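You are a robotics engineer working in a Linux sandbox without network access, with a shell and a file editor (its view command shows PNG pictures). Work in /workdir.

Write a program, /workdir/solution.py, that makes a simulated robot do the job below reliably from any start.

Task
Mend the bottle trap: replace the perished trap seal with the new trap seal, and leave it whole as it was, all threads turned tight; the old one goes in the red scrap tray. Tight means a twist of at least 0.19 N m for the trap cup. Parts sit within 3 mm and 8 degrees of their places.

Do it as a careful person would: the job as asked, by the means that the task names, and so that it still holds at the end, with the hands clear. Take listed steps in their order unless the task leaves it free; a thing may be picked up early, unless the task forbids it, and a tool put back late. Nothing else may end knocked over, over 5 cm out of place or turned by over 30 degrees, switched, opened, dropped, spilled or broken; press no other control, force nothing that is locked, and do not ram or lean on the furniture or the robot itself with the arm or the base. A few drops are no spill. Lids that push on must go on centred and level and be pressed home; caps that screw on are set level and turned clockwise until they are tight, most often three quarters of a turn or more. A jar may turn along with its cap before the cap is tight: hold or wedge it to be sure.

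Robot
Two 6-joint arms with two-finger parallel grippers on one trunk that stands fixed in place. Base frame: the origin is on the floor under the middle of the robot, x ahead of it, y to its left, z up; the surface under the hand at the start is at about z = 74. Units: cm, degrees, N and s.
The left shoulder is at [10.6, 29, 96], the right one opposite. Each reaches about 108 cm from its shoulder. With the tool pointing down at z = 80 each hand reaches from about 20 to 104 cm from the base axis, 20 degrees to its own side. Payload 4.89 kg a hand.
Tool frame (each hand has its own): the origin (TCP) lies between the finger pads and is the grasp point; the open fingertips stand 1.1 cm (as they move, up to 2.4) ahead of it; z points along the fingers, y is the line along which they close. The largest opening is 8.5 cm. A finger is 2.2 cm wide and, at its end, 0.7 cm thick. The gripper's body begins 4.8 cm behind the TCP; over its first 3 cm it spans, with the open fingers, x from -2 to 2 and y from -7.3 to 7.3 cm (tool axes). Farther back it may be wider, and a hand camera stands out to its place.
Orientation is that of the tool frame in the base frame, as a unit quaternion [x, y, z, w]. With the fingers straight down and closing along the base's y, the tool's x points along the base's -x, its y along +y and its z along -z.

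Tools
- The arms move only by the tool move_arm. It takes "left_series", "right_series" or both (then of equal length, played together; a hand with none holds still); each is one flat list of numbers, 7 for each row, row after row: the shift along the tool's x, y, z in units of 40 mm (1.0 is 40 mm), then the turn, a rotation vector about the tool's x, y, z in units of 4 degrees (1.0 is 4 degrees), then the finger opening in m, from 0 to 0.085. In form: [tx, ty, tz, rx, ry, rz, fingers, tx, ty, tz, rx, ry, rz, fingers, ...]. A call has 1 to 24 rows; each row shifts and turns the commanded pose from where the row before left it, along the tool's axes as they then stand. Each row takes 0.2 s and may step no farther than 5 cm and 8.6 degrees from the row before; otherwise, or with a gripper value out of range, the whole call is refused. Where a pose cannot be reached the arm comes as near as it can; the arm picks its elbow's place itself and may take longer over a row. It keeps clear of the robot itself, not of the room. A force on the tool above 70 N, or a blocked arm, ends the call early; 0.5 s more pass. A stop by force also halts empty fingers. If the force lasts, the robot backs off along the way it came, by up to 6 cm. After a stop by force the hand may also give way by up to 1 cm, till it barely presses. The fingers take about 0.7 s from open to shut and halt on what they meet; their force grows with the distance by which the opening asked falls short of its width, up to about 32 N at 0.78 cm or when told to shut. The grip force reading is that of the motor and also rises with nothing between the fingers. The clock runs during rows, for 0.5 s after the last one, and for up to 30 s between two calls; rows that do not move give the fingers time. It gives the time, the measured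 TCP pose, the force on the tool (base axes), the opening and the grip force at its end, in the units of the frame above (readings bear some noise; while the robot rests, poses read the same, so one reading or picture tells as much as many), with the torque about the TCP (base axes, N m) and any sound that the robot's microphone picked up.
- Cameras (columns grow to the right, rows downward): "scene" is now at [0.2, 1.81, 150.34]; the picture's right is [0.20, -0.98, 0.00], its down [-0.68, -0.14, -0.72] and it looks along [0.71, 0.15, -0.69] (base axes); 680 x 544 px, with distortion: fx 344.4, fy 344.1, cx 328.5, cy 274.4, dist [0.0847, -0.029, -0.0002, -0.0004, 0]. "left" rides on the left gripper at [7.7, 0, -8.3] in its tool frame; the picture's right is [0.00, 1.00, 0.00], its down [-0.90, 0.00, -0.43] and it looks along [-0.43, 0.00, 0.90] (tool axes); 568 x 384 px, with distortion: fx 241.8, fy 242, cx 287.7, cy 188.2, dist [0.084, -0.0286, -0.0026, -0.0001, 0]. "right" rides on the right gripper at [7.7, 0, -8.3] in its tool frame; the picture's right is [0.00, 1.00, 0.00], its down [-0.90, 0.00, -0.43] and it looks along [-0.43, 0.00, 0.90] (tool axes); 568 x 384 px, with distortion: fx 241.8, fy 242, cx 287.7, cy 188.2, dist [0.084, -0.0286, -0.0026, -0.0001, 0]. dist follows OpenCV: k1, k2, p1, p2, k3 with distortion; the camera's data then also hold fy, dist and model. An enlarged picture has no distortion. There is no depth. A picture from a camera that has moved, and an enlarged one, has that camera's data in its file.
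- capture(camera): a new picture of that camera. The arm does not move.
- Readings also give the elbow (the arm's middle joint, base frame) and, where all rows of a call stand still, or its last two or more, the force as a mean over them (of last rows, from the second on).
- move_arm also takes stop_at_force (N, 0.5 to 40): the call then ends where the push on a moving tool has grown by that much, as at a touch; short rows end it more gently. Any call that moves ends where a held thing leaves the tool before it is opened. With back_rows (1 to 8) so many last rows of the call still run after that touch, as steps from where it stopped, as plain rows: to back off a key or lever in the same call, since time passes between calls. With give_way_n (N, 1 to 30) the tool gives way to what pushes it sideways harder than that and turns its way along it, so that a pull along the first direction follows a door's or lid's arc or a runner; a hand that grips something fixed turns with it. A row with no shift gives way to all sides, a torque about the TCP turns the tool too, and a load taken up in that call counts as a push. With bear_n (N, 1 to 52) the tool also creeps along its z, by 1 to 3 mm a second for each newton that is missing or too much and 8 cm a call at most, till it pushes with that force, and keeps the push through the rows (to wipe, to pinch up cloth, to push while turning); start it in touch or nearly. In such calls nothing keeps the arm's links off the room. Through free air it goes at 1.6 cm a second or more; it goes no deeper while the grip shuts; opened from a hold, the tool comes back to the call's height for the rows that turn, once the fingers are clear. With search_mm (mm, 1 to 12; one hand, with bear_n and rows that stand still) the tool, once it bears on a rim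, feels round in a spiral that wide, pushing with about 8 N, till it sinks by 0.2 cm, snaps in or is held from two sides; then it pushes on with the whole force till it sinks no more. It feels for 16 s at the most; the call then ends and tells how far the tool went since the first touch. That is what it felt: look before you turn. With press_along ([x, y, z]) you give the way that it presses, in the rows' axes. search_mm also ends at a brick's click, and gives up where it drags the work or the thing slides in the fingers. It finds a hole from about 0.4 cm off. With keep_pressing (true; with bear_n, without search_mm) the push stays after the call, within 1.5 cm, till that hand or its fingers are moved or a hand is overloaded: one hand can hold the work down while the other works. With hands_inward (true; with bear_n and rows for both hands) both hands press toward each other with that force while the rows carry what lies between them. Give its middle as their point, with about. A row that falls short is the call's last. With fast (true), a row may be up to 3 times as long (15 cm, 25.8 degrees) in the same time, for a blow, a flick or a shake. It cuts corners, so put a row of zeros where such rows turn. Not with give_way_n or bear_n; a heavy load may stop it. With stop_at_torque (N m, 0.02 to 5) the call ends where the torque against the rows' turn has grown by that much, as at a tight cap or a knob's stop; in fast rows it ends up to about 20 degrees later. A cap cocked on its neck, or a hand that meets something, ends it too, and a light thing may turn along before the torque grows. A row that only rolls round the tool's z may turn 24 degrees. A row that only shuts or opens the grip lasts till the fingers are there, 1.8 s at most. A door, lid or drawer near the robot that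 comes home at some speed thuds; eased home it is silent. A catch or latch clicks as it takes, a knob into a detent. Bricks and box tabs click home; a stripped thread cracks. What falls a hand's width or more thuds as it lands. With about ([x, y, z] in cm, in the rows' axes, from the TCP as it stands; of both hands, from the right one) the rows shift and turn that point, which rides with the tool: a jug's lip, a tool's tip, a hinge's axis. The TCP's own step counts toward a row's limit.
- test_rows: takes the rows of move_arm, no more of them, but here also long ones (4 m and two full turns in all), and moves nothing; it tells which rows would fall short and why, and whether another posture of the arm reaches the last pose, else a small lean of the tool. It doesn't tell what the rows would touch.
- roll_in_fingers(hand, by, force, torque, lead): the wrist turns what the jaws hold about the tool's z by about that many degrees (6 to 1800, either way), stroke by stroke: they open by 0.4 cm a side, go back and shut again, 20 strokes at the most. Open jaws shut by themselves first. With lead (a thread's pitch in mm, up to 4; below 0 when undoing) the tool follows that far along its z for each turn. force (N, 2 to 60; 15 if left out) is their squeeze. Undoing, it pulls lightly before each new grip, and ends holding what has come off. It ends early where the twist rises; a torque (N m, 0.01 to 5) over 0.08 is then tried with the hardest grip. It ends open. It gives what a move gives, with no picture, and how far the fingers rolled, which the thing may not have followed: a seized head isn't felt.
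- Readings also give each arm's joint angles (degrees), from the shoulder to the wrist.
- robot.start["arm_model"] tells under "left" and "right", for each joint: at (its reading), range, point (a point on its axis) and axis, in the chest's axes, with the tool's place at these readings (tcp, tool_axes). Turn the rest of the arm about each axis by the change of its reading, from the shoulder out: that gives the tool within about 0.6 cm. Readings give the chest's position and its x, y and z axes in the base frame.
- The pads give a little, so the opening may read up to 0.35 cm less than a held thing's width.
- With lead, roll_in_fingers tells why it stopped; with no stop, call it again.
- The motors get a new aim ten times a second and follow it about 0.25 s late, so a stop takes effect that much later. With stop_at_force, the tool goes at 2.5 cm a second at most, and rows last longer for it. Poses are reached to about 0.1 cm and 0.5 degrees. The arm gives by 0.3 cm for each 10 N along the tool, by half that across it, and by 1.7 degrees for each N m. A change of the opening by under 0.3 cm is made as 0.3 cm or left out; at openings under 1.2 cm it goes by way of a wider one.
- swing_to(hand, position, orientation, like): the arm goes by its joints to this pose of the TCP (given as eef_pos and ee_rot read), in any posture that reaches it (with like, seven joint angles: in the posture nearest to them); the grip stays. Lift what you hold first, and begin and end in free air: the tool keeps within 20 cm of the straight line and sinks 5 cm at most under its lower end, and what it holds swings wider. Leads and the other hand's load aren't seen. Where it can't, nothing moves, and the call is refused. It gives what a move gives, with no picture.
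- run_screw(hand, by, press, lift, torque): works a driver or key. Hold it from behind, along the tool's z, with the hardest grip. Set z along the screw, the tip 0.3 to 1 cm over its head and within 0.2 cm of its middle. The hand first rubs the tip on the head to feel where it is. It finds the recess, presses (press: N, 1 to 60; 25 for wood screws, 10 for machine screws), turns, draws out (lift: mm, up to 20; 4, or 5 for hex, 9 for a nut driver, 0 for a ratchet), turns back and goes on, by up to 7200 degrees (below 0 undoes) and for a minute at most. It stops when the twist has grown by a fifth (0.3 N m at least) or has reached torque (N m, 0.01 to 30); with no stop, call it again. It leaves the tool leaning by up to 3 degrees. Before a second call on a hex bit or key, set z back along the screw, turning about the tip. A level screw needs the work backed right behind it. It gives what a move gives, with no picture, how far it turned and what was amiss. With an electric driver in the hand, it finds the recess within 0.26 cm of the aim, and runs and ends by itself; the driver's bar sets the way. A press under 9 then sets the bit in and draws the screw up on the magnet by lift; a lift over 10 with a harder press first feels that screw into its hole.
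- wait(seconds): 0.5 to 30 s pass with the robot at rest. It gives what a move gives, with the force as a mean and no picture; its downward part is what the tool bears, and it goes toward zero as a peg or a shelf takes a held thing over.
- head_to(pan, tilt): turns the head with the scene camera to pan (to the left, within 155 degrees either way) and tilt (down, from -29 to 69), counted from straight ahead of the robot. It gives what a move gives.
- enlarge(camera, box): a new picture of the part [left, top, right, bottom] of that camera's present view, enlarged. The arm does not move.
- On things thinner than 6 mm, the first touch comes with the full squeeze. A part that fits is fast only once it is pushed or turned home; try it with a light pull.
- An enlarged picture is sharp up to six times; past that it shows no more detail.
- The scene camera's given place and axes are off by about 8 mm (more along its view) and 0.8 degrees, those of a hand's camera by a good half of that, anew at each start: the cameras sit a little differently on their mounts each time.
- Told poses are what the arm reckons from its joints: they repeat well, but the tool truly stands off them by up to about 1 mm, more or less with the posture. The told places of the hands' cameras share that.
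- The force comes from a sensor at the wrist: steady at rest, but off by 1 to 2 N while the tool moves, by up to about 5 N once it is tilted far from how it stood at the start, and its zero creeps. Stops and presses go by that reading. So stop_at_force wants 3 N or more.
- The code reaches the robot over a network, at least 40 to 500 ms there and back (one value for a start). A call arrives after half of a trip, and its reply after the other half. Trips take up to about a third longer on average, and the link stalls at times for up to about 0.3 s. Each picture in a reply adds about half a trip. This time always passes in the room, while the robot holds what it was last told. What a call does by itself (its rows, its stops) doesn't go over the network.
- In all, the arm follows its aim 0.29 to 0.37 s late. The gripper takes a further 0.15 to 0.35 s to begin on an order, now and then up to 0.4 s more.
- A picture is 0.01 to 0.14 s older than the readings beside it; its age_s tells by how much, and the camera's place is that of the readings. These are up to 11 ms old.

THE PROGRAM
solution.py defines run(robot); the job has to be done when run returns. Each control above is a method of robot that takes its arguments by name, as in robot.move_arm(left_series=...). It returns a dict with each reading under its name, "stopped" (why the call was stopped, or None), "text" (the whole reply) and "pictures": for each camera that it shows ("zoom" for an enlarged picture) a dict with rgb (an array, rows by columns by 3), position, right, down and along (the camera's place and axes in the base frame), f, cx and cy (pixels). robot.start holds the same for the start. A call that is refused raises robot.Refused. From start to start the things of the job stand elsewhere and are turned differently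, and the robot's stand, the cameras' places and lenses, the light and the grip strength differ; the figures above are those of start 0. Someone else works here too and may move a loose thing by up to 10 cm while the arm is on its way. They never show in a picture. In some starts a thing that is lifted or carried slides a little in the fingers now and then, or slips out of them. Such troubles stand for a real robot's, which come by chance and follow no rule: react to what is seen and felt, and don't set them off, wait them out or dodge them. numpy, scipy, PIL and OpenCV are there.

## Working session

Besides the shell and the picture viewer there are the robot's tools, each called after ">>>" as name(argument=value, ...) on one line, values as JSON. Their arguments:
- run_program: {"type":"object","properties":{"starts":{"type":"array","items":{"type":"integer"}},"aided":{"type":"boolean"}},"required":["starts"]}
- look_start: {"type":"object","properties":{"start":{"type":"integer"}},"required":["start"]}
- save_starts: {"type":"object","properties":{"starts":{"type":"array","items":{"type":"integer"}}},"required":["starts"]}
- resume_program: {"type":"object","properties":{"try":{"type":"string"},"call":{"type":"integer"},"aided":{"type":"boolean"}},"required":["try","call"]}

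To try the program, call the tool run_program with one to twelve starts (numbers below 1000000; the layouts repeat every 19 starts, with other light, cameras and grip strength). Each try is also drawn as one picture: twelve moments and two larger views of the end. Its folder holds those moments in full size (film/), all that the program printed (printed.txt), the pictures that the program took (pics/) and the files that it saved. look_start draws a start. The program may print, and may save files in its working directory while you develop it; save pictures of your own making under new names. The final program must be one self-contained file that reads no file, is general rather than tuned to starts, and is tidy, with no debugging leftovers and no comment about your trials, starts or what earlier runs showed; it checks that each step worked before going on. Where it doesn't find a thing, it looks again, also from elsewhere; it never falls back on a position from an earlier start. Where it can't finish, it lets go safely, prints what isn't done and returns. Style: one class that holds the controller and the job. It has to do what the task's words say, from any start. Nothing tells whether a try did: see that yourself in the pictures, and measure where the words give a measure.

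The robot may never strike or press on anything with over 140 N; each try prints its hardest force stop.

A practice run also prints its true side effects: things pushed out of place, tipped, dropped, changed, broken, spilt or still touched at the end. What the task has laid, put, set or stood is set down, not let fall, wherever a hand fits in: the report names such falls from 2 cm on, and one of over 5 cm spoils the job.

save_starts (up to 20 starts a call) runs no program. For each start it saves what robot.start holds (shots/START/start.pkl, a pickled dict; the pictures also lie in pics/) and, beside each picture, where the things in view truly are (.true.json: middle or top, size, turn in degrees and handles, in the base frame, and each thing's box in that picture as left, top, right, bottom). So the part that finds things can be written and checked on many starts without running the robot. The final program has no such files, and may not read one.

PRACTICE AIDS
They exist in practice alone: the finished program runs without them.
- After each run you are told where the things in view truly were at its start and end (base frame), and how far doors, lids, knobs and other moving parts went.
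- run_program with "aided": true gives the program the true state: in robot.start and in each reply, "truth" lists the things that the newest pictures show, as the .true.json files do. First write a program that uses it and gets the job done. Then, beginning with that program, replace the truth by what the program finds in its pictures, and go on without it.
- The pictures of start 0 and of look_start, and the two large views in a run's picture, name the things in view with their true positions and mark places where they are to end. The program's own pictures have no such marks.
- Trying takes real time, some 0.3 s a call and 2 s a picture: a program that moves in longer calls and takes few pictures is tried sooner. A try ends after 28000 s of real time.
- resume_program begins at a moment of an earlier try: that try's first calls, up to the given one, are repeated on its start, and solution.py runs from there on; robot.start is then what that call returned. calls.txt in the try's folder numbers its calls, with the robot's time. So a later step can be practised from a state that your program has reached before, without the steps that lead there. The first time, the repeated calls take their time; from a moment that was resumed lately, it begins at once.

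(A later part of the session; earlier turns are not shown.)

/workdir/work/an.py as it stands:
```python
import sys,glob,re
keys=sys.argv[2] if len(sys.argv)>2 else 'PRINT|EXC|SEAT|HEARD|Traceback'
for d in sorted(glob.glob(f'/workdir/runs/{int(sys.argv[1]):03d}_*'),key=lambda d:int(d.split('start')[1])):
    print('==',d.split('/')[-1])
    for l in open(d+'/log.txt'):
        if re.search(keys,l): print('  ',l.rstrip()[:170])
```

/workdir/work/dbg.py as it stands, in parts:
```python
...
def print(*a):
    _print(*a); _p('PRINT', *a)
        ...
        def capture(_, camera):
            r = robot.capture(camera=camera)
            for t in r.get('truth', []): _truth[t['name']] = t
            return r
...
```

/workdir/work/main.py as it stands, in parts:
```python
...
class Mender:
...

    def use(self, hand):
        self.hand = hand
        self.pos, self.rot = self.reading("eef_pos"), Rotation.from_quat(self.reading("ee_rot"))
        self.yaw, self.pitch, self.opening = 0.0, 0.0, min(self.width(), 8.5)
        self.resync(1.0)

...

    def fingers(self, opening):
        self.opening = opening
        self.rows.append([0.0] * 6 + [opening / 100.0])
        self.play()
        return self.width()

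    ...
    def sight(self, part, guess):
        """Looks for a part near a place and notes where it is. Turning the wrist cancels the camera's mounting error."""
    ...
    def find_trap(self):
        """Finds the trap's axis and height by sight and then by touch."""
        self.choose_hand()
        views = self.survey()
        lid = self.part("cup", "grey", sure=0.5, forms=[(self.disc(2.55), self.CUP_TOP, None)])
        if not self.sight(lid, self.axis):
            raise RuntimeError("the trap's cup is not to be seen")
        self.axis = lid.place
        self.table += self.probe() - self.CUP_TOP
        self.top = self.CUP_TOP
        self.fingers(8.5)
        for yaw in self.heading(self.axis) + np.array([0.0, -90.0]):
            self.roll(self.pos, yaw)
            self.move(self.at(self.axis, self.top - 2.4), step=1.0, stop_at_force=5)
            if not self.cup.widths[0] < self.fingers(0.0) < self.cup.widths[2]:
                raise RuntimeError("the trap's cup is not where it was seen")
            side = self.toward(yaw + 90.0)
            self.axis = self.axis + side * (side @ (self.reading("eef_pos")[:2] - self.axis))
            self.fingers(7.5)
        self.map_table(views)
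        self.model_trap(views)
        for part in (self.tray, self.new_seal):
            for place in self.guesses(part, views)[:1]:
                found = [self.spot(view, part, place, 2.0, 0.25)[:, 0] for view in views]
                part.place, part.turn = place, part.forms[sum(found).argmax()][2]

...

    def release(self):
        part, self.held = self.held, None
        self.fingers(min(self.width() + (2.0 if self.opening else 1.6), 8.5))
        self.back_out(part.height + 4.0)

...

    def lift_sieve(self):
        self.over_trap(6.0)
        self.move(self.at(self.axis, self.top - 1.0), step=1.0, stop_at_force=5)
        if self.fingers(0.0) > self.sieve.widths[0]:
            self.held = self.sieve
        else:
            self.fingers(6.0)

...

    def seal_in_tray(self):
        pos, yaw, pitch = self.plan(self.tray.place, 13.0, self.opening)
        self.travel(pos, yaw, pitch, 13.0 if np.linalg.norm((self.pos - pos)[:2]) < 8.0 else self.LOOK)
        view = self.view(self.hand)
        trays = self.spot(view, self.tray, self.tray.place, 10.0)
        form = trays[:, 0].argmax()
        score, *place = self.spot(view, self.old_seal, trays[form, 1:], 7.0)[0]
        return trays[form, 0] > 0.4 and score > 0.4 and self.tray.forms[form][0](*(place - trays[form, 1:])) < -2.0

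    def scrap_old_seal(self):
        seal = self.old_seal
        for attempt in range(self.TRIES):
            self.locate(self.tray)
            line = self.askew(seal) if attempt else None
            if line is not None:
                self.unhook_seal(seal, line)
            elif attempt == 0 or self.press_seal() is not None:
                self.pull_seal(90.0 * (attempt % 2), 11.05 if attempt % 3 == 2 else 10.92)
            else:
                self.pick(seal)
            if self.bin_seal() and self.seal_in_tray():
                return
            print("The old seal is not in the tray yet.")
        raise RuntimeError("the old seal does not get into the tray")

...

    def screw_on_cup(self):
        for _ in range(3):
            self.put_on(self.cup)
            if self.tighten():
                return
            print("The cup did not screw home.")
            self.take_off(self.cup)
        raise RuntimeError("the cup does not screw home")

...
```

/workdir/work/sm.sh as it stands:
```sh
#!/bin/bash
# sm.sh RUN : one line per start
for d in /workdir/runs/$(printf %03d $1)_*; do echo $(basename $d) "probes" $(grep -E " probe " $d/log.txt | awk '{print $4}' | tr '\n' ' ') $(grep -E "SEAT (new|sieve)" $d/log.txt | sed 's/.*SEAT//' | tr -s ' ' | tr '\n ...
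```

```bash
cd /workdir; work/sm.sh 76 | cut -c1-175 | awk '{print $1, $(NF-12), $(NF-9), $(NF-6), $(NF-1), $NF}' | head -0; for r in 76 77; do python work/an.py $r 'SEAT (new|sieve)|EXC' | grep -vE "9.2 *\] tilt 0|11.5 *\] tilt 0|^==" ; done; grep -vE "spot|ERR" runs/077_start233/log.txt | sed -n '/slipped/,$p' | cut -c1-170 | head -70
```

```text
PRINT The cup slipped from the fingers.
 364.8 probe -> 13.50 
 373.0 sight cup [65.09 18.29] -> False [65.09 18.29] None bias [0.27 0.03]
 390.5 guesses cup views -> ([84.25  6.96] [81.44  1.08] [28.13 13.36] [83.1  26.63]) 
 400.9 sight cup [84.25  6.96] -> False [65.09 18.29] None bias [0.27 0.03]
 409.5 sight cup [81.44  1.08] -> False [65.09 18.29] None bias [0.27 0.03]
 420.7 sight cup [28.13 13.36] -> False [65.09 18.29] None bias [0.27 0.03]
 432.1 sight cup [83.1  26.63] -> False [65.09 18.29] None bias [0.27 0.03]
 440.9 sight cup [84.4  36.01] -> False [65.09 18.29] None bias [0.27 0.03]
 451.9 sight cup [ 62.97 -10.19] -> False [65.09 18.29] None bias [0.27 0.03]
 488.3 guesses cup views -> ([55.52 60.7 ] [81.78  0.1 ] [86.4  37.13] [28.2   0.73]) 
 499.5 sight cup [55.52 60.7 ] -> True [55.69 60.45] 60 bias [0.39 0.1 ]
 499.5 plan [55.69 60.45] 4.20 8.50 0.00 [-300. -120.   60.  240.] -> ([55.69 60.45 78.27] 60.00 0.00) 
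 513.7 grip cup [55.69 60.45 78.27] 60.00 0.00 -> True h 4.17 w 5.27 ff 27.5 yaw 60
PRINT The cup is not the right way up.
 513.7 free_place cup (-45.00 45.00) -> ([60.03 29.69] 31.05) 
 524.6 lower [60.03 29.69 78.27] 31.05 0.00 -> True h 4.61 w 5.27 ff 27.3 yaw 31
 554.0 sight cup [60.03 29.69] -> True [60.19 29.88] None bias [0.23 0.04]
 554.0 plan [60.19 29.88] 4.20 8.50 0.00 None -> ([60.19 29.88 78.27] -103.75 0.00) 
 565.5 grip cup [60.19 29.88 78.27] -103.75 0.00 -> True h 4.13 w 5.27 ff 27.3 yaw -104
 594.0 search -> None h 12.39 w 5.27 ff 27.8 yaw -105
 604.6 probe -> 14.92 
PRINT The cup is screwed down with a twist of 0.33 N m.
 741.0 probe -> 14.02 
 741.0 tighten -> True 
   SEAT cup [-0.01  0.01 10.8 ] tilt 0
   TWIST 0.33
PRINT The trap is mended.
```

View /workdir/runs/077_start233/film.png

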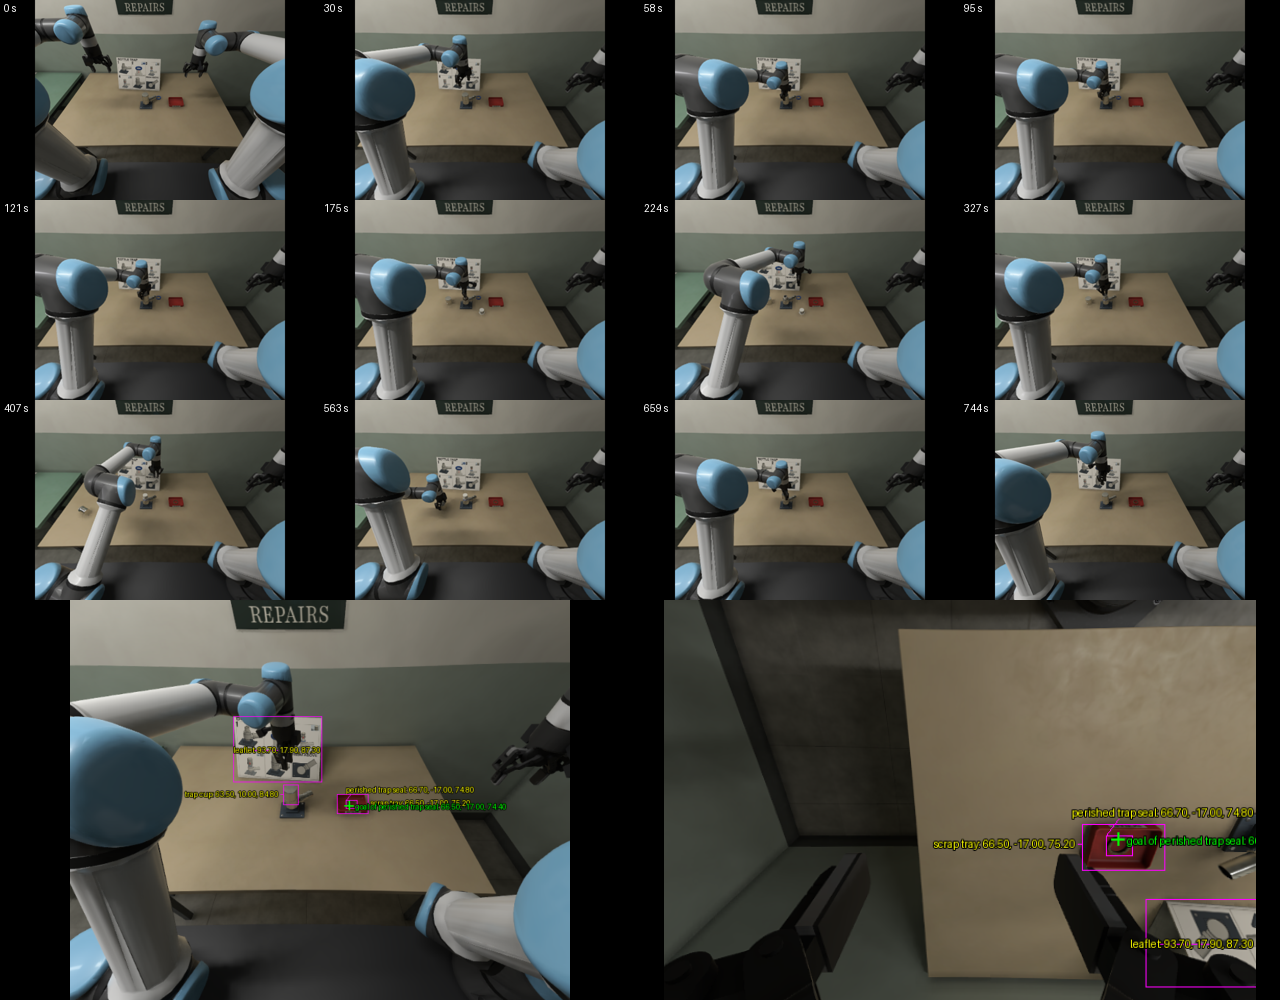

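```bash
cd /workdir; awk '$2>360 && $2<367' runs/077_start233/calls.txt; cat > solution.py <<'EOF'
def run(robot):
    for cam in ("scene", "left"):
        for t in robot.capture(camera=cam).get("truth", []):
            if t["name"] in ("leaflet", "trap cup"):
                print(cam, t["name"], t.get("centre"), t.get("turn"))
EOF
```

```text
174 362.3 s move_arm
175 363.6 s move_arm
176 364.8 s move_arm
```

>>> resume_program(try="077_start233", call=176, aided=true)

```text
start 233: the program ran to its end; ended at 365 s after 2 calls; force stops 0; side effects: none; picture: runs/078_start233/film.png
truly, at the start (base frame, cm): new trap seal middle [72.7, -1.3, 74.4], turned 137.0 degrees; trap cup middle [63.5, 10.0, 84.7], turned -90.0 degrees; red scrap tray top [66.5, -17.0, 74.4], turned -90.0 degrees; scrap tray middle [66.5, -17.0, 75.2], turned -90.0 degrees
truly, at the end (base frame, cm): new trap seal middle [63.6, 10.0, 83.2], turned 148.0 degrees; hair sieve middle [63.5, 10.0, 85.5], turned -104.0 degrees; trap cup middle [55.5, 60.2, 76.8], turned -29.0 degrees; perished trap seal middle [66.7, -17.0, 74.8], turned -96.0 degrees; red scrap tray top [66.5, -17.0, 74.4], turned -90.0 degrees; leaflet middle [93.7, 17.9, 87.3], turned -95.0 degrees; scrap tray middle [66.5, -17.0, 75.2], turned -90.0 degrees
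scene trap cup [55.5, 60.2, 76.8] None
scene leaflet [93.7, 17.9, 87.3] None
left trap cup [55.5, 60.2, 76.8] None
left leaflet [93.7, 17.9, 87.3] None
```

```bash
cd /workdir; grep -vE "spot|ERR" runs/077_start233/log.txt | sed -n '/seal_in_tray/,/slipped/p' | cut -c1-170; awk '$2>343 && $2<356' runs/077_start233/calls.txt | tr '\n' ';'
```

```text
 218.1 seal_in_tray -> True 
 229.7 sight new seal [72.43 -1.37] -> True [72.76 -1.26] None bias [0.31 0.09]
 229.7 plan [72.76 -1.26] 2.88 3.00 1.83 None -> ([74.22 -0.16 76.95] -53.32 0.00) 
 242.9 grip new seal [74.22 -0.16 76.95] -53.32 0.00 -> True h 2.88 w 1.01 ff 27.8 yaw -53
 265.3 search -> None h 14.21 w 1.01 ff 27.7 yaw -53
 269.4 hang_seal -> None h 14.22 w 2.21 ff 0.0 yaw -53
 279.5 askew new seal -> None 
   empty 3.67 0.1
 290.3 press_seal -> -0.03 
   SEAT new seal [0.09 0.01 9.2 ] tilt 0
 299.0 sight sieve [55.51 -3.87] -> True [55.3  -3.59] None bias [0.29 0.04]
 299.0 plan [55.3  -3.59] 2.90 7.00 0.00 None -> ([55.3  -3.59 76.97] -136.33 0.00) 
 310.1 grip sieve [55.3  -3.59 76.97] -136.33 0.00 -> True h 2.87 w 3.89 ff 27.8 yaw -136
 328.0 probe -> 13.48 
   SEAT sieve [-0.01  0.01 11.5 ] tilt 0
 336.8 sight cup [66.29 25.75] -> True [66.35 25.91] None bias [0.27 0.03]
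 336.8 plan [66.35 25.91] 4.20 8.50 0.00 None -> ([66.35 25.91 78.27] 102.37 0.00) 
 348.1 grip cup [66.35 25.91 78.27] 102.37 0.00 -> True h 4.22 w 5.35 ff 27.4 yaw 102
   STOP 351.7 stopped in row 15 (left hand): the held thing left the tool; the commanded pose is now the measured  1.45 at [ 1.58  8.3  21.51]
PRINT The cup slipped from the fingers.
168 345.7 s move_arm;169 348.1 s move_arm;170 351.7 s move_arm;171 352.9 s move_arm;172 355.1 s move_arm;
```

>>> resume_program(try="077_start233", call=169, aided=true)

```text
start 233: the program ran to its end; ended at 349 s after 2 calls; force stops 0; side effects: hk cup is still touched; picture: runs/079_start233/film.png
truly, at the start (base frame, cm): new trap seal middle [72.7, -1.3, 74.4], turned 137.0 degrees; trap cup middle [63.5, 10.0, 84.7], turned -90.0 degrees; red scrap tray top [66.5, -17.0, 74.4], turned -90.0 degrees; scrap tray middle [66.5, -17.0, 75.2], turned -90.0 degrees
truly, at the end (base frame, cm): new trap seal middle [63.6, 10.0, 83.2], turned 148.0 degrees; hair sieve middle [63.5, 10.0, 85.5], turned -104.0 degrees; trap cup middle [66.3, 25.8, 77.3], turned -50.0 degrees; perished trap seal middle [66.7, -17.0, 74.8], turned -96.0 degrees; red scrap tray top [66.5, -17.0, 74.4], turned -90.0 degrees; leaflet middle [93.5, 18.0, 87.3], turned -94.0 degrees; scrap tray middle [66.5, -17.0, 75.2], turned -90.0 degrees
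scene trap cup [66.3, 25.8, 77.3] None
scene leaflet [93.5, 18.0, 87.3] None
left trap cup [66.3, 25.8, 77.3] None
left leaflet [93.5, 18.0, 87.3] None
```

```bash
cd /workdir/work; python - <<'EOF'
s=open('main.py').read()
def rep(old,new):
    global s
    assert s.count(old)==1, old
    s=s.replace(old,new)
rep('''        if not self.sight(lid, self.axis):
''','''        if not any(self.sight(lid, self.axis + offset) for offset in ((0.0, 0.0), (-7.0, 0.0), (0.0, 7.0), (0.0, -7.0))):
''')
rep('''    def scrap_old_seal(self):
''','''    def scrap_old_seal(self):
        """Gets the old seal into the tray, from its seat or from where it fell; each new pull takes another hold."""
''')
rep('''    def seal_in_tray(self):
''','''    def seal_in_tray(self):
        """Looks whether the old seal lies well inside the tray."""
''')
rep('''    def screw_on_cup(self):
''','''    def screw_on_cup(self):
        """Sets the cup on and screws it tight; one that does not run home is taken off and set on anew."""
''')
rep('''    def lift_sieve(self):
''','''    def lift_sieve(self):
        """Takes hold of the sieve, which sits loose on the tube."""
''')
rep('''    def release(self):
''','''    def release(self):
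        """Lets go of a part that has been set down, and backs off."""
''')
rep('''    def fingers(self, opening):
''','''    def fingers(self, opening):
        """Sets the fingers and tells the width at which they stopped."""
''')
rep('''    def use(self, hand):
''','''    def use(self, hand):
        """Makes a hand the working one."""
''')
open('main.py','w').write(s)
EOF
python - <<'EOF'
import ast,re
src=open('/workdir/work/main.py').read(); t=ast.parse(src)
cls=[n for n in t.body if isinstance(n,ast.ClassDef)][0]
for f in cls.body:
    if isinstance(f,ast.FunctionDef):
        if len(re.findall(r'\b'+f.name+r'\b',src))<2 and f.name!='__init__': print('unused method',f.name)
        st={n.id for n in ast.walk(f) if isinstance(n,ast.Name) and isinstance(n.ctx,ast.Store)}|{a.arg for a in f.args.args}
        ld={n.id for n in ast.walk(f) if isinstance(n,ast.Name) and isinstance(n.ctx,ast.Load)}
        if st-ld-{'_','self'}: print(f.name,'unused',st-ld-{'_','self'})
stores={n.attr for n in ast.walk(t) if isinstance(n,ast.Attribute) and isinstance(n.ctx,ast.Store)}
loads={n.attr for n in ast.walk(t) if isinstance(n,ast.Attribute) and isinstance(n.ctx,ast.Load)}
print('attrs never read',stores-loads, 'longest line',max(map(len,src.split('\n'))), 'lines',src.count('\n'))
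EOF
sed -n '/    def topple/,/    def unscrew/p;/    def lift_seal/,/    def hang_seal/p' main.py
```

```text
attrs never read set() longest line 139 lines 961
    def topple(self, seal, attempt):
        """Tips a standing seal over, or rolls it away from what it leans on; the ways with most room come first."""
        points = self.obstacles(seal)[:, :2] - seal.place

        def room(way):
            return min(4.0, *(np.linalg.norm(points - reach * way, axis=1).min() for reach in (-4.0, 3.0)))

        way = sorted((self.toward(seal.turn + side) for side in (90.0, -90.0, 0.0, 180.0)), key=room, reverse=True)[attempt % 4]
        pos, yaw, pitch = self.plan(seal.place - 4.0 * way, 5.4, 0.0, but=seal)
        self.approach(pos, yaw, pitch, 11.0)
        self.fingers(0.0)
        if not self.move(pos, step=0.6, stop_at_force=4):
            self.move(pos + np.append(6.5 * way, 0.0), step=0.6, stop_at_force=4)
        self.back_out(11.0)

    def lay_flat(self, seal):
        """Pinches a seal from outside and lays it on a free place, since one that leans can't be taken by its wall."""
        points = self.obstacles(seal)[:, :2] - seal.place
        gaps = np.linalg.norm(points, axis=1)
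        prop = points[gaps < gaps.min() + 2.0].mean(0)
        pos, yaw, pitch = self.plan(seal.place - prop / (np.linalg.norm(prop) + 0.01), seal.grip, 6.5, but=seal)
        self.approach(pos, yaw, pitch, 11.0)
        self.fingers(6.5)
        if self.move(pos, step=0.6, stop_at_force=4):
            self.back_out(0.3)
        self.fingers(3.5)
        self.held = seal
        self.back_out(11.0)
        if self.holds():
            self.set_aside()

    def pick(self, part):
        """Takes a part from the table, the right way up and with the tool upright."""
        missed = 0
        for attempt in range(self.TRIES):
            part.place = None if missed % 3 == 2 else part.place
            self.locate(part)
            lying = part.turn is not None
            if lying and part.aside:
                print(f"The {part.name} stands on its edge.")
                self.topple(part, attempt)
                continue
            if part.aside and missed % 3 == 2:
                self.lay_flat(part)
                missed += 1
                continue
            yaws = part.turn + 180.0 * np.arange(-2, 2) if lying else None
            pose = self.plan(part.place, part.grip, part.opening, part.aside, yaws, but=part)
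            if not self.grip(part, *pose, look=part is self.new_seal and not missed):
                missed += 1
            elif self.pitch:
                self.back_out(8.0)
                if self.holds():
                    self.set_aside()
            elif lying or self.width() > part.widths[1]:
                print(f"The {part.name} is not the right way up.")
                self.tip_over(lying, 1 if lying else 2)
            else:
                return
        raise RuntimeError(f"the {part.name} could not be picked up")

    # ---------------------------------------------------------------- the steps of the job

    def unscrew(self):
    def lift_seal(self, height):
        """Lifts the seal that is pinched on the tube, and tells whether it came; one that binds is let go."""
        self.move(self.at(self.axis, height), step=0.5, stop_at_force=15)
        if self.height() > height - 0.5:
            return True
        self.fingers(7.5)
        return False

    def pull_seal(self, turn, height):
        """Draws the old seal off its seat. Set down on the tube's rim on the way, it slides deep between the fingers."""
        self.over_trap(6.0, turn)
        self.move(self.at(self.axis, height), step=1.0, stop_at_force=8)
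        self.fingers(3.5)
        if self.lift_seal(11.8):
            self.aim(self.at(self.axis, 15.5), step=4.6)
            self.aim(self.at(self.axis, 14.3))
            self.play()
            self.move(self.at(self.axis, 12.9), step=0.4, stop_at_force=25)
            self.held = self.old_seal if self.lift_seal(self.old_seal.carry) else None

    def unhook_seal(self, seal, line):
        """Lifts off a seal that hangs askew on the tube. Pinched along its level line, it does not bind."""
        self.over_trap(7.5, (line - self.heading(self.axis)) % 180.0 - 90.0)
        self.move(self.at(self.axis, 11.05), step=0.6, stop_at_force=4)
        self.fingers(3.6)
        self.held = seal if self.lift_seal(seal.carry) else None

    def bin_seal(self):
        """Sets the held seal down in the tray, unless it slips; if the tray has gone from under it, it is found anew."""
        for _ in range(3):
            aside = self.old_seal.aside if self.opening == 0.0 else 0.0
            if not (self.holds() and self.lower(*self.plan(self.tray.place, 3.1, 5.6, aside))):
                return False
            if self.height() < 4.0 and self.spot(self.view(self.hand), self.tray, self.tray.place, 1.5)[:, 0].max() > 0.2:
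                break
            print("The scrap tray was not where it had been seen.")
            self.back_out(8.0)
            self.locate(self.tray)
        self.old_seal.place = self.tray.place
        self.release()
        return True

    def seal_in_tray(self):
        """Looks whether the old seal lies well inside the tray."""
        pos, yaw, pitch = self.plan(self.tray.place, 13.0, self.opening)
        self.travel(pos, yaw, pitch, 13.0 if np.linalg.norm((self.pos - pos)[:2]) < 8.0 else self.LOOK)
        view = self.view(self.hand)
        trays = self.spot(view, self.tray, self.tray.place, 10.0)
        form = trays[:, 0].argmax()
        score, *place = self.spot(view, self.old_seal, trays[form, 1:], 7.0)[0]
        return trays[form, 0] > 0.4 and score > 0.4 and self.tray.forms[form][0](*(place - trays[form, 1:])) < -2.0

    def scrap_old_seal(self):
        """Gets the old seal into the tray, from its seat or from where it fell; each new pull takes another hold."""
        seal = self.old_seal
        for attempt in range(self.TRIES):
            self.locate(self.tray)
            line = self.askew(seal) if attempt else None
            if line is not None:
                self.unhook_seal(seal, line)
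            elif attempt == 0 or self.press_seal() is not None:
                self.pull_seal(90.0 * (attempt % 2), 11.05 if attempt % 3 == 2 else 10.92)
            else:
                self.pick(seal)
            if self.bin_seal() and self.seal_in_tray():
                return
            print("The old seal is not in the tray yet.")
        raise RuntimeError("the old seal does not get into the tray")

    def hang_seal(self):
```

```bash
cd /workdir; cp work/main.py work/main_v80.py; cp work/main.py solution.py; md5sum solution.py
```

```text
98ea9891118e8f587c7f764324f3ce82  solution.py
```

>>> run_program(starts=[2000,2001,2002,2003,2004,2005,2006,2007,2008,2009,2010,2011])

```text
start 2000: the program ran to its end; ended at 487 s after 257 calls; force stops 0; side effects: none; picture: runs/080_start2000/film.png
truly, at the start (base frame, cm): new trap seal middle [72.7, -1.3, 74.4], turned 137.0 degrees; trap cup middle [63.5, 10.0, 84.7], turned -90.0 degrees; red scrap tray top [66.5, -17.0, 74.4], turned -90.0 degrees; scrap tray middle [66.5, -17.0, 75.2], turned -90.0 degrees
truly, at the end (base frame, cm): trap cup middle [63.5, 10.0, 84.8], turned -39.0 degrees; perished trap seal middle [66.7, -17.0, 74.8], turned -95.0 degrees; red scrap tray top [66.5, -17.0, 74.4], turned -90.0 degrees; leaflet middle [93.5, 18.0, 87.3], turned -94.0 degrees; scrap tray middle [66.5, -17.0, 75.2], turned -90.0 degrees
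The cup is screwed down with a twist of 0.31 N m.
The trap is mended.

start 2001: the program ran to its end; ended at 568 s after 313 calls; force stops 0; side effects: none; picture: runs/080_start2001/film.png
truly, at the start (base frame, cm): new trap seal middle [62.8, 3.8, 74.4], turned -92.0 degrees; trap cup middle [73.5, 10.0, 84.7], turned -90.0 degrees; red scrap tray top [76.5, -17.0, 74.4], turned -90.0 degrees
truly, at the end (base frame, cm): trap cup middle [73.5, 10.0, 84.8], turned -36.0 degrees; perished trap seal middle [76.9, -17.2, 74.8], turned -92.0 degrees; red scrap tray top [76.5, -17.0, 74.4], turned -90.0 degrees; leaflet middle [107.3, 10.5, 87.3], turned -83.0 degrees; scrap tray middle [76.5, -17.0, 75.2], turned -90.0 degrees
The new seal slipped from the fingers.
The new seal is not on its seat yet.
The new seal stands on its edge.
The cup is screwed down with a twist of 0.31 N m.
The trap is mended.

start 2002: the program ran to its end; ended at 562 s after 261 calls; force stops 0; side effects: none; picture: runs/080_start2002/film.png
truly, at the start (base frame, cm): new trap seal middle [48.5, -1.4, 74.4], turned 109.0 degrees; trap cup middle [58.5, 0.0, 84.7], turned -90.0 degrees; red scrap tray top [61.5, -27.0, 74.4], turned -90.0 degrees; scrap tray middle [61.5, -27.0, 75.2], turned -90.0 degrees; leaflet middle [81.4, -13.5, 87.3], turned -96.0 degrees
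truly, at the end (base frame, cm): new trap seal middle [58.5, 0.0, 83.2], turned 108.0 degrees; trap cup middle [58.5, 0.0, 84.8], turned -91.0 degrees; perished trap seal middle [61.5, -27.2, 74.8], turned -84.0 degrees; red scrap tray top [61.5, -27.0, 74.4], turned -90.0 degrees; leaflet middle [81.4, -13.5, 87.3], turned -96.0 degrees; scrap tray middle [61.5, -27.0, 75.2], turned -90.0 degrees
The cup is screwed down with a twist of 0.32 N m.
The trap is mended.

start 2003: the program ran to its end; ended at 500 s after 257 calls; force stops 0; side effects: none; picture: runs/080_start2003/film.png
truly, at the start (base frame, cm): new trap seal middle [59.8, 26.9, 74.4], turned -28.0 degrees; trap cup middle [63.5, 15.0, 84.7], turned -90.0 degrees; red scrap tray top [66.5, -12.0, 74.4], turned -90.0 degrees; scrap tray middle [66.5, -12.0, 75.2], turned -90.0 degrees
truly, at the end (base frame, cm): new trap seal middle [63.5, 15.0, 83.2], turned -24.0 degrees; hair sieve middle [63.5, 14.9, 85.5], turned -88.0 degrees; trap cup middle [63.5, 15.0, 84.8], turned -71.0 degrees; perished trap seal middle [66.5, -12.1, 74.8], turned -92.0 degrees; red scrap tray top [66.5, -12.0, 74.4], turned -90.0 degrees; scrap tray middle [66.5, -12.0, 75.2], turned -90.0 degrees; leaflet middle [96.9, 27.0, 87.3], turned -92.0 degrees
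The cup is screwed down with a twist of 0.33 N m.
The trap is mended.

start 2004: the program ran to its end; ended at 508 s after 264 calls; force stops 0; side effects: none; picture: runs/080_start2004/film.png
truly, at the start (base frame, cm): new trap seal middle [87.3, 23.6, 74.4], turned 39.0 degrees; trap cup middle [78.5, 20.0, 84.7], turned -90.0 degrees; red scrap tray top [84.2, 5.7, 74.4], turned 41.0 degrees
truly, at the end (base frame, cm): hair sieve middle [78.5, 19.9, 85.5], turned -87.0 degrees; trap cup middle [78.5, 20.0, 84.8], turned -42.0 degrees; perished trap seal middle [84.2, 5.6, 74.8], turned -151.0 degrees; red scrap tray top [84.2, 5.7, 74.4], turned 41.0 degrees; scrap tray middle [84.2, 5.7, 75.2], turned 41.0 degrees; leaflet middle [107.7, 17.9, 87.3], turned -101.0 degrees
The cup is screwed down with a twist of 0.35 N m.
The trap is mended.

start 2005: the program ran to its end; ended at 489 s after 258 calls; force stops 0; side effects: none; picture: runs/080_start2005/film.png
truly, at the start (base frame, cm): new trap seal middle [52.9, -8.2, 74.4], turned -108.0 degrees; trap cup middle [58.5, 5.0, 84.7], turned -90.0 degrees; red scrap tray top [61.5, -22.0, 74.4], turned -90.0 degrees; leaflet middle [78.9, 13.1, 87.3], turned -99.0 degrees; scrap tray middle [61.5, -22.0, 75.2], turned -90.0 degrees
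truly, at the end (base frame, cm): new trap seal middle [58.5, 5.0, 83.2], turned -97.0 degrees; trap cup middle [58.5, 5.0, 84.8], turned -76.0 degrees; perished trap seal middle [61.6, -22.0, 74.8], turned -100.0 degrees; red scrap tray top [61.5, -22.0, 74.4], turned -90.0 degrees; leaflet middle [78.9, 13.1, 87.3], turned -99.0 degrees; scrap tray middle [61.5, -22.0, 75.2], turned -90.0 degrees
The cup is screwed down with a twist of 0.34 N m.
The trap is mended.

start 2006: the program ran to its end; ended at 500 s after 259 calls; force stops 0; side effects: none; picture: runs/080_start2006/film.png
truly, at the start (base frame, cm): new trap seal middle [55.6, -12.9, 74.4], turned 86.0 degrees; trap cup middle [63.5, 0.0, 84.7], turned -90.0 degrees; red scrap tray top [66.5, -27.0, 74.4], turned -90.0 degrees; scrap tray middle [66.5, -27.0, 75.2], turned -90.0 degrees
truly, at the end (base frame, cm): new trap seal middle [63.5, 0.0, 83.2], turned 90.0 degrees; trap cup middle [63.5, 0.0, 84.8], turned -78.0 degrees; perished trap seal middle [66.5, -27.1, 74.8], turned -77.0 degrees; red scrap tray top [66.5, -27.0, 74.4], turned -90.0 degrees; leaflet middle [84.4, -2.9, 87.3], turned -90.0 degrees; scrap tray middle [66.5, -27.0, 75.2], turned -90.0 degrees
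The cup is screwed down with a twist of 0.33 N m.
The trap is mended.

start 2007: the program ran to its end; ended at 475 s after 265 calls; force stops 0; side effects: none; picture: runs/080_start2007/film.png
truly, at the start (base frame, cm): new trap seal middle [84.2, 4.2, 74.4], turned -89.0 degrees; trap cup middle [73.5, 5.0, 84.7], turned -90.0 degrees; red scrap tray top [76.5, -22.0, 74.4], turned -90.0 degrees
truly, at the end (base frame, cm): new trap seal middle [73.6, 4.9, 83.2], turned -91.0 degrees; trap cup middle [73.5, 5.0, 84.8], turned -73.0 degrees; perished trap seal middle [76.4, -22.0, 74.8], turned -91.0 degrees; red scrap tray top [76.5, -22.0, 74.4], turned -90.0 degrees; leaflet middle [106.7, 10.4, 87.3], turned -90.0 degrees; scrap tray middle [76.5, -22.0, 75.2], turned -90.0 degrees
The cup is screwed down with a twist of 0.34 N m.
The trap is mended.

start 2008: the program ran to its end; ended at 495 s after 259 calls; force stops 0; side effects: none; picture: runs/080_start2008/film.png
truly, at the start (base frame, cm): new trap seal middle [63.3, -6.3, 74.4], turned 149.0 degrees; trap cup middle [73.5, 5.0, 84.7], turned -90.0 degrees; red scrap tray top [76.5, -22.0, 74.4], turned -90.0 degrees; scrap tray middle [76.5, -22.0, 75.2], turned -90.0 degrees
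truly, at the end (base frame, cm): new trap seal middle [73.4, 5.0, 83.2], turned 150.0 degrees; trap cup middle [73.5, 5.0, 84.8], turned -84.0 degrees; perished trap seal middle [76.6, -22.0, 74.8], turned -91.0 degrees; red scrap tray top [76.5, -22.0, 74.4], turned -90.0 degrees; leaflet middle [99.9, -1.1, 87.3], turned -77.0 degrees; scrap tray middle [76.5, -22.0, 75.2], turned -90.0 degrees
The cup is screwed down with a twist of 0.33 N m.
The trap is mended.

start 2009: the program ran to its end; ended at 498 s after 259 calls; force stops 0; side effects: none; picture: runs/080_start2009/film.png
truly, at the start (base frame, cm): new trap seal middle [82.8, 14.3, 74.4], turned 136.0 degrees; trap cup middle [68.5, 20.0, 84.7], turned -90.0 degrees; red scrap tray top [71.5, -7.0, 74.4], turned -90.0 degrees; scrap tray middle [71.5, -7.0, 75.2], turned -90.0 degrees
truly, at the end (base frame, cm): new trap seal middle [68.5, 20.0, 83.2], turned 133.0 degrees; hair sieve middle [68.5, 19.9, 85.5], turned -104.0 degrees; trap cup middle [68.5, 20.0, 84.8], turned -38.0 degrees; perished trap seal middle [71.5, -7.0, 74.8], turned -86.0 degrees; red scrap tray top [71.5, -7.0, 74.4], turned -90.0 degrees; leaflet middle [100.7, 17.6, 87.3], turned -94.0 degrees; scrap tray middle [71.5, -7.0, 75.2], turned -90.0 degrees
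The cup is screwed down with a twist of 0.33 N m.
The trap is mended.

start 2010: the program ran to its end; ended at 546 s after 278 calls; force stops 0; side effects: none; picture: runs/080_start2010/film.png
truly, at the start (base frame, cm): new trap seal middle [64.0, -8.1, 74.4], turned -121.0 degrees; trap cup middle [68.5, 5.0, 84.7], turned -90.0 degrees; red scrap tray top [71.5, -22.0, 74.4], turned -90.0 degrees
truly, at the end (base frame, cm): new trap seal middle [68.6, 5.0, 83.2], turned -120.0 degrees; trap cup middle [68.5, 5.0, 84.8], turned -78.0 degrees; perished trap seal middle [71.5, -21.9, 74.8], turned -95.0 degrees; red scrap tray top [71.5, -22.0, 74.4], turned -90.0 degrees; leaflet middle [97.4, 11.1, 87.3], turned -85.0 degrees; scrap tray middle [71.5, -22.0, 75.2], turned -90.0 degrees
The new seal was not where it had been seen.
The cup is screwed down with a twist of 0.34 N m.
The trap is mended.

start 2011: the program ran to its end; ended at 611 s after 276 calls; force stops 0; side effects: none; picture: runs/080_start2011/film.png
truly, at the start (base frame, cm): new trap seal middle [52.5, 6.8, 74.4], turned -164.0 degrees; trap cup middle [63.5, 5.0, 84.7], turned -90.0 degrees; red scrap tray top [66.5, -22.0, 74.4], turned -90.0 degrees; scrap tray middle [66.5, -22.0, 75.2], turned -90.0 degrees
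truly, at the end (base frame, cm): new trap seal middle [63.5, 5.0, 83.2], turned -167.0 degrees; trap cup middle [63.5, 5.0, 84.8], turned -69.0 degrees; perished trap seal middle [66.6, -22.1, 74.8], turned -96.0 degrees; red scrap tray top [66.5, -22.0, 74.4], turned -90.0 degrees; leaflet middle [93.8, -2.8, 87.3], turned -105.0 degrees; scrap tray middle [66.5, -22.0, 75.2], turned -90.0 degrees
The new seal was not where it had been seen.
The cup is screwed down with a twist of 0.34 N m.
The trap is mended.
```

>>> run_program(starts=[2012,2013,2014,2015,2016,2017,2018,2019,2020,2021,2022,2023])

```text
start 2012: the program ran to its end; ended at 483 s after 256 calls; force stops 0; side effects: none; picture: runs/081_start2012/film.png
truly, at the start (base frame, cm): new trap seal middle [63.7, 28.0, 74.4], turned 17.0 degrees; trap cup middle [68.5, 20.0, 84.7], turned -90.0 degrees; red scrap tray top [71.4, 3.1, 74.4], turned 124.0 degrees; scrap tray middle [71.4, 3.1, 75.2], turned 124.0 degrees
truly, at the end (base frame, cm): new trap seal middle [68.5, 20.1, 83.2], turned 13.0 degrees; hair sieve middle [68.4, 20.0, 85.5], turned -83.0 degrees; trap cup middle [68.5, 20.0, 84.8], turned -72.0 degrees; perished trap seal middle [71.4, 3.0, 74.8], turned -50.0 degrees; red scrap tray top [71.4, 3.1, 74.4], turned 124.0 degrees; scrap tray middle [71.4, 3.1, 75.2], turned 124.0 degrees; leaflet middle [96.8, 22.8, 87.3], turned -84.0 degrees
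The cup is screwed down with a twist of 0.33 N m.
The trap is mended.

start 2013: the program ran to its end; ended at 522 s after 259 calls; force stops 0; side effects: none; picture: runs/081_start2013/film.png
truly, at the start (base frame, cm): new trap seal middle [69.3, 2.2, 74.4], turned -106.0 degrees; trap cup middle [73.5, 15.0, 84.7], turned -90.0 degrees; red scrap tray top [76.5, -12.0, 74.4], turned -90.0 degrees; scrap tray middle [76.5, -12.0, 75.2], turned -90.0 degrees
truly, at the end (base frame, cm): new trap seal middle [73.4, 15.0, 83.2], turned -120.0 degrees; hair sieve middle [73.5, 15.0, 85.5], turned -75.0 degrees; trap cup middle [73.5, 15.0, 84.8], turned -43.0 degrees; perished trap seal middle [76.5, -12.1, 74.8], turned -89.0 degrees; red scrap tray top [76.5, -12.0, 74.4], turned -90.0 degrees; leaflet middle [103.8, 6.6, 87.3], turned -107.0 degrees; scrap tray middle [76.5, -12.0, 75.2], turned -90.0 degrees
The cup is screwed down with a twist of 0.33 N m.
The trap is mended.

start 2014: the program ran to its end; ended at 503 s after 257 calls; force stops 0; side effects: none; picture: runs/081_start2014/film.png
truly, at the start (base frame, cm): new trap seal middle [79.0, 31.2, 74.4], turned 6.0 degrees; trap cup middle [78.5, 20.0, 84.7], turned -90.0 degrees; red scrap tray top [81.5, -7.0, 74.4], turned -90.0 degrees
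truly, at the end (base frame, cm): trap cup middle [78.5, 20.0, 84.8], turned -64.0 degrees; perished trap seal middle [81.9, -7.3, 74.8], turned -100.0 degrees; red scrap tray top [81.5, -7.0, 74.4], turned -90.0 degrees; leaflet middle [105.2, 11.5, 87.3], turned -76.0 degrees; scrap tray middle [81.5, -7.0, 75.2], turned -90.0 degrees
The cup is screwed down with a twist of 0.35 N m.
The trap is mended.

start 2015: the program ran to its end; ended at 511 s after 280 calls; force stops 0; side effects: none; picture: runs/081_start2015/film.png
truly, at the start (base frame, cm): new trap seal middle [54.4, -6.5, 74.4], turned 73.0 degrees; trap cup middle [58.5, 5.0, 84.7], turned -90.0 degrees; red scrap tray top [61.5, -22.0, 74.4], turned -90.0 degrees; scrap tray middle [61.5, -22.0, 75.2], turned -90.0 degrees; leaflet middle [80.7, -2.7, 87.3], turned -92.0 degrees
truly, at the end (base frame, cm): new trap seal middle [58.5, 5.1, 83.2], turned 75.0 degrees; trap cup middle [58.5, 5.0, 84.8], turned -71.0 degrees; perished trap seal middle [61.7, -22.1, 74.8], turned -100.0 degrees; red scrap tray top [61.5, -22.0, 74.4], turned -90.0 degrees; leaflet middle [80.7, -2.7, 87.3], turned -92.0 degrees; scrap tray middle [61.5, -22.0, 75.2], turned -90.0 degrees
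The cup was not where it had been seen.
The cup is screwed down with a twist of 0.34 N m.
The trap is mended.

start 2016: the program ran to its end; ended at 553 s after 269 calls; force stops 0; side effects: none; picture: runs/081_start2016/film.png
truly, at the start (base frame, cm): new trap seal middle [55.0, -7.4, 74.4], turned -87.0 degrees; trap cup middle [63.5, 10.0, 84.7], turned -90.0 degrees; red scrap tray top [66.5, -17.0, 74.4], turned -90.0 degrees; scrap tray middle [66.5, -17.0, 75.2], turned -90.0 degrees
truly, at the end (base frame, cm): trap cup middle [63.5, 10.0, 84.8], turned -133.0 degrees; perished trap seal middle [66.6, -17.1, 74.8], turned -95.0 degrees; red scrap tray top [66.5, -17.0, 74.4], turned -90.0 degrees; leaflet middle [87.9, 12.5, 87.3], turned -79.0 degrees; scrap tray middle [66.5, -17.0, 75.2], turned -90.0 degrees
The cup is screwed down with a twist of 0.33 N m.
The trap is mended.

start 2017: the program ran to its end; ended at 587 s after 279 calls; force stops 0; side effects: none; picture: runs/081_start2017/film.png
truly, at the start (base frame, cm): new trap seal middle [78.6, -13.8, 74.4], turned 85.0 degrees; trap cup middle [78.5, 0.0, 84.7], turned -90.0 degrees; red scrap tray top [81.5, -27.0, 74.4], turned -90.0 degrees
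truly, at the end (base frame, cm): new trap seal middle [78.5, 0.1, 83.2], turned 89.0 degrees; trap cup middle [78.5, 0.0, 84.8], turned -52.0 degrees; perished trap seal middle [81.6, -27.1, 74.8], turned -89.0 degrees; red scrap tray top [81.5, -27.0, 74.4], turned -90.0 degrees; scrap tray middle [81.5, -27.0, 75.2], turned -90.0 degrees; leaflet middle [113.6, 1.1, 87.3], turned -79.0 degrees
The cup was not where it had been seen.
The cup is screwed down with a twist of 0.35 N m.
The trap is mended.

start 2018: the program ran to its end; ended at 487 s after 259 calls; force stops 0; side effects: none; picture: runs/081_start2018/film.png
truly, at the start (base frame, cm): new trap seal middle [75.2, -0.1, 74.4], turned 176.0 degrees; trap cup middle [73.5, 15.0, 84.7], turned -90.0 degrees; red scrap tray top [64.7, -5.8, 74.4], turned -86.0 degrees; scrap tray middle [64.7, -5.8, 75.2], turned -86.0 degrees
truly, at the end (base frame, cm): new trap seal middle [73.4, 15.0, 83.2], turned -179.0 degrees; hair sieve middle [73.5, 15.0, 85.5], turned -75.0 degrees; trap cup middle [73.5, 15.0, 84.8], turned -41.0 degrees; perished trap seal middle [64.7, -5.7, 74.8], turned -89.0 degrees; red scrap tray top [64.7, -5.8, 74.4], turned -86.0 degrees; scrap tray middle [64.7, -5.8, 75.2], turned -86.0 degrees; leaflet middle [105.5, 7.6, 87.3], turned -105.0 degrees
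The cup is screwed down with a twist of 0.34 N m.
The trap is mended.

start 2019: the program ran to its end; ended at 587 s after 297 calls; force stops 0; side effects: none; picture: runs/081_start2019/film.png
truly, at the start (base frame, cm): new trap seal middle [72.7, -1.3, 74.4], turned 137.0 degrees; trap cup middle [63.5, 10.0, 84.7], turned -90.0 degrees; red scrap tray top [66.5, -17.0, 74.4], turned -90.0 degrees; scrap tray middle [66.5, -17.0, 75.2], turned -90.0 degrees
truly, at the end (base frame, cm): new trap seal middle [63.4, 9.9, 83.2], turned 149.0 degrees; hair sieve middle [63.5, 9.9, 85.5], turned -107.0 degrees; trap cup middle [63.5, 10.0, 84.8], turned -44.0 degrees; perished trap seal middle [66.6, -17.1, 74.8], turned -95.0 degrees; red scrap tray top [66.5, -17.0, 74.4], turned -90.0 degrees; leaflet middle [93.5, 18.0, 87.3], turned -94.0 degrees; scrap tray middle [66.5, -17.0, 75.2], turned -90.0 degrees
The sieve was not where it had been seen.
The cup slipped from the fingers.
The cup is screwed down with a twist of 0.34 N m.
The trap is mended.

start 2020: the program ran to its end; ended at 554 s after 258 calls; force stops 0; side effects: none; picture: runs/081_start2020/film.png
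truly, at the start (base frame, cm): new trap seal middle [62.8, 3.8, 74.4], turned -92.0 degrees; trap cup middle [73.5, 10.0, 84.7], turned -90.0 degrees; red scrap tray top [76.5, -17.0, 74.4], turned -90.0 degrees; scrap tray middle [76.5, -17.0, 75.2], turned -90.0 degrees
truly, at the end (base frame, cm): new trap seal middle [73.6, 10.0, 83.2], turned -91.0 degrees; hair sieve middle [73.4, 10.0, 85.5], turned -83.0 degrees; trap cup middle [73.5, 10.0, 84.8], turned -44.0 degrees; perished trap seal middle [77.0, -17.2, 74.8], turned -92.0 degrees; red scrap tray top [76.5, -17.0, 74.4], turned -90.0 degrees; leaflet middle [107.3, 10.5, 87.3], turned -83.0 degrees; scrap tray middle [76.5, -17.0, 75.2], turned -90.0 degrees
The cup is screwed down with a twist of 0.32 N m.
The trap is mended.

start 2021: the program ran to its end; ended at 547 s after 308 calls; force stops 0; side effects: none; picture: runs/081_start2021/film.png
truly, at the start (base frame, cm): new trap seal middle [48.5, -1.4, 74.4], turned 109.0 degrees; trap cup middle [58.5, 0.0, 84.7], turned -90.0 degrees; red scrap tray top [61.5, -27.0, 74.4], turned -90.0 degrees; scrap tray middle [61.5, -27.0, 75.2], turned -90.0 degrees
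truly, at the end (base frame, cm): new trap seal middle [58.4, 0.0, 83.2], turned 98.0 degrees; trap cup middle [58.5, 0.0, 84.8], turned -76.0 degrees; perished trap seal middle [61.8, -27.3, 74.8], turned -61.0 degrees; red scrap tray top [61.5, -27.0, 74.4], turned -90.0 degrees; leaflet middle [81.4, -13.5, 87.3], turned -96.0 degrees; scrap tray middle [61.5, -27.0, 75.2], turned -90.0 degrees
The old seal slipped from the fingers.
The old seal is not in the tray yet.
The sieve was not where it had been seen.
The cup is screwed down with a twist of 0.36 N m.
The trap is mended.

start 2022: the program ran to its end; ended at 453 s after 257 calls; force stops 0; side effects: none; picture: runs/081_start2022/film.png
truly, at the start (base frame, cm): new trap seal middle [59.8, 26.9, 74.4], turned -28.0 degrees; trap cup middle [63.5, 15.0, 84.7], turned -90.0 degrees; red scrap tray top [66.5, -12.0, 74.4], turned -90.0 degrees; scrap tray middle [66.5, -12.0, 75.2], turned -90.0 degrees
truly, at the end (base frame, cm): new trap seal middle [63.5, 15.1, 83.2], turned -30.0 degrees; hair sieve middle [63.5, 14.9, 85.5], turned -88.0 degrees; trap cup middle [63.5, 15.0, 84.8], turned -76.0 degrees; perished trap seal middle [66.5, -12.0, 74.8], turned -92.0 degrees; red scrap tray top [66.5, -12.0, 74.4], turned -90.0 degrees; scrap tray middle [66.5, -12.0, 75.2], turned -90.0 degrees; leaflet middle [96.9, 27.0, 87.3], turned -92.0 degrees
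The cup is screwed down with a twist of 0.33 N m.
The trap is mended.

start 2023: the program ran to its end; ended at 565 s after 287 calls; force stops 0; side effects: none; picture: runs/081_start2023/film.png
truly, at the start (base frame, cm): new trap seal middle [87.3, 23.6, 74.4], turned 39.0 degrees; trap cup middle [78.5, 20.0, 84.7], turned -90.0 degrees; red scrap tray top [84.2, 5.7, 74.4], turned 41.0 degrees
truly, at the end (base frame, cm): trap cup middle [78.5, 20.0, 84.8], turned -45.0 degrees; perished trap seal middle [84.3, 5.6, 74.8], turned -61.0 degrees; red scrap tray top [84.2, 5.7, 74.4], turned 41.0 degrees; scrap tray middle [84.2, 5.7, 75.2], turned 41.0 degrees; leaflet middle [107.7, 17.9, 87.3], turned -101.0 degrees
The old seal slipped from the fingers.
The old seal is not in the tray yet.
The cup is screwed down with a twist of 0.35 N m.
The trap is mended.
```

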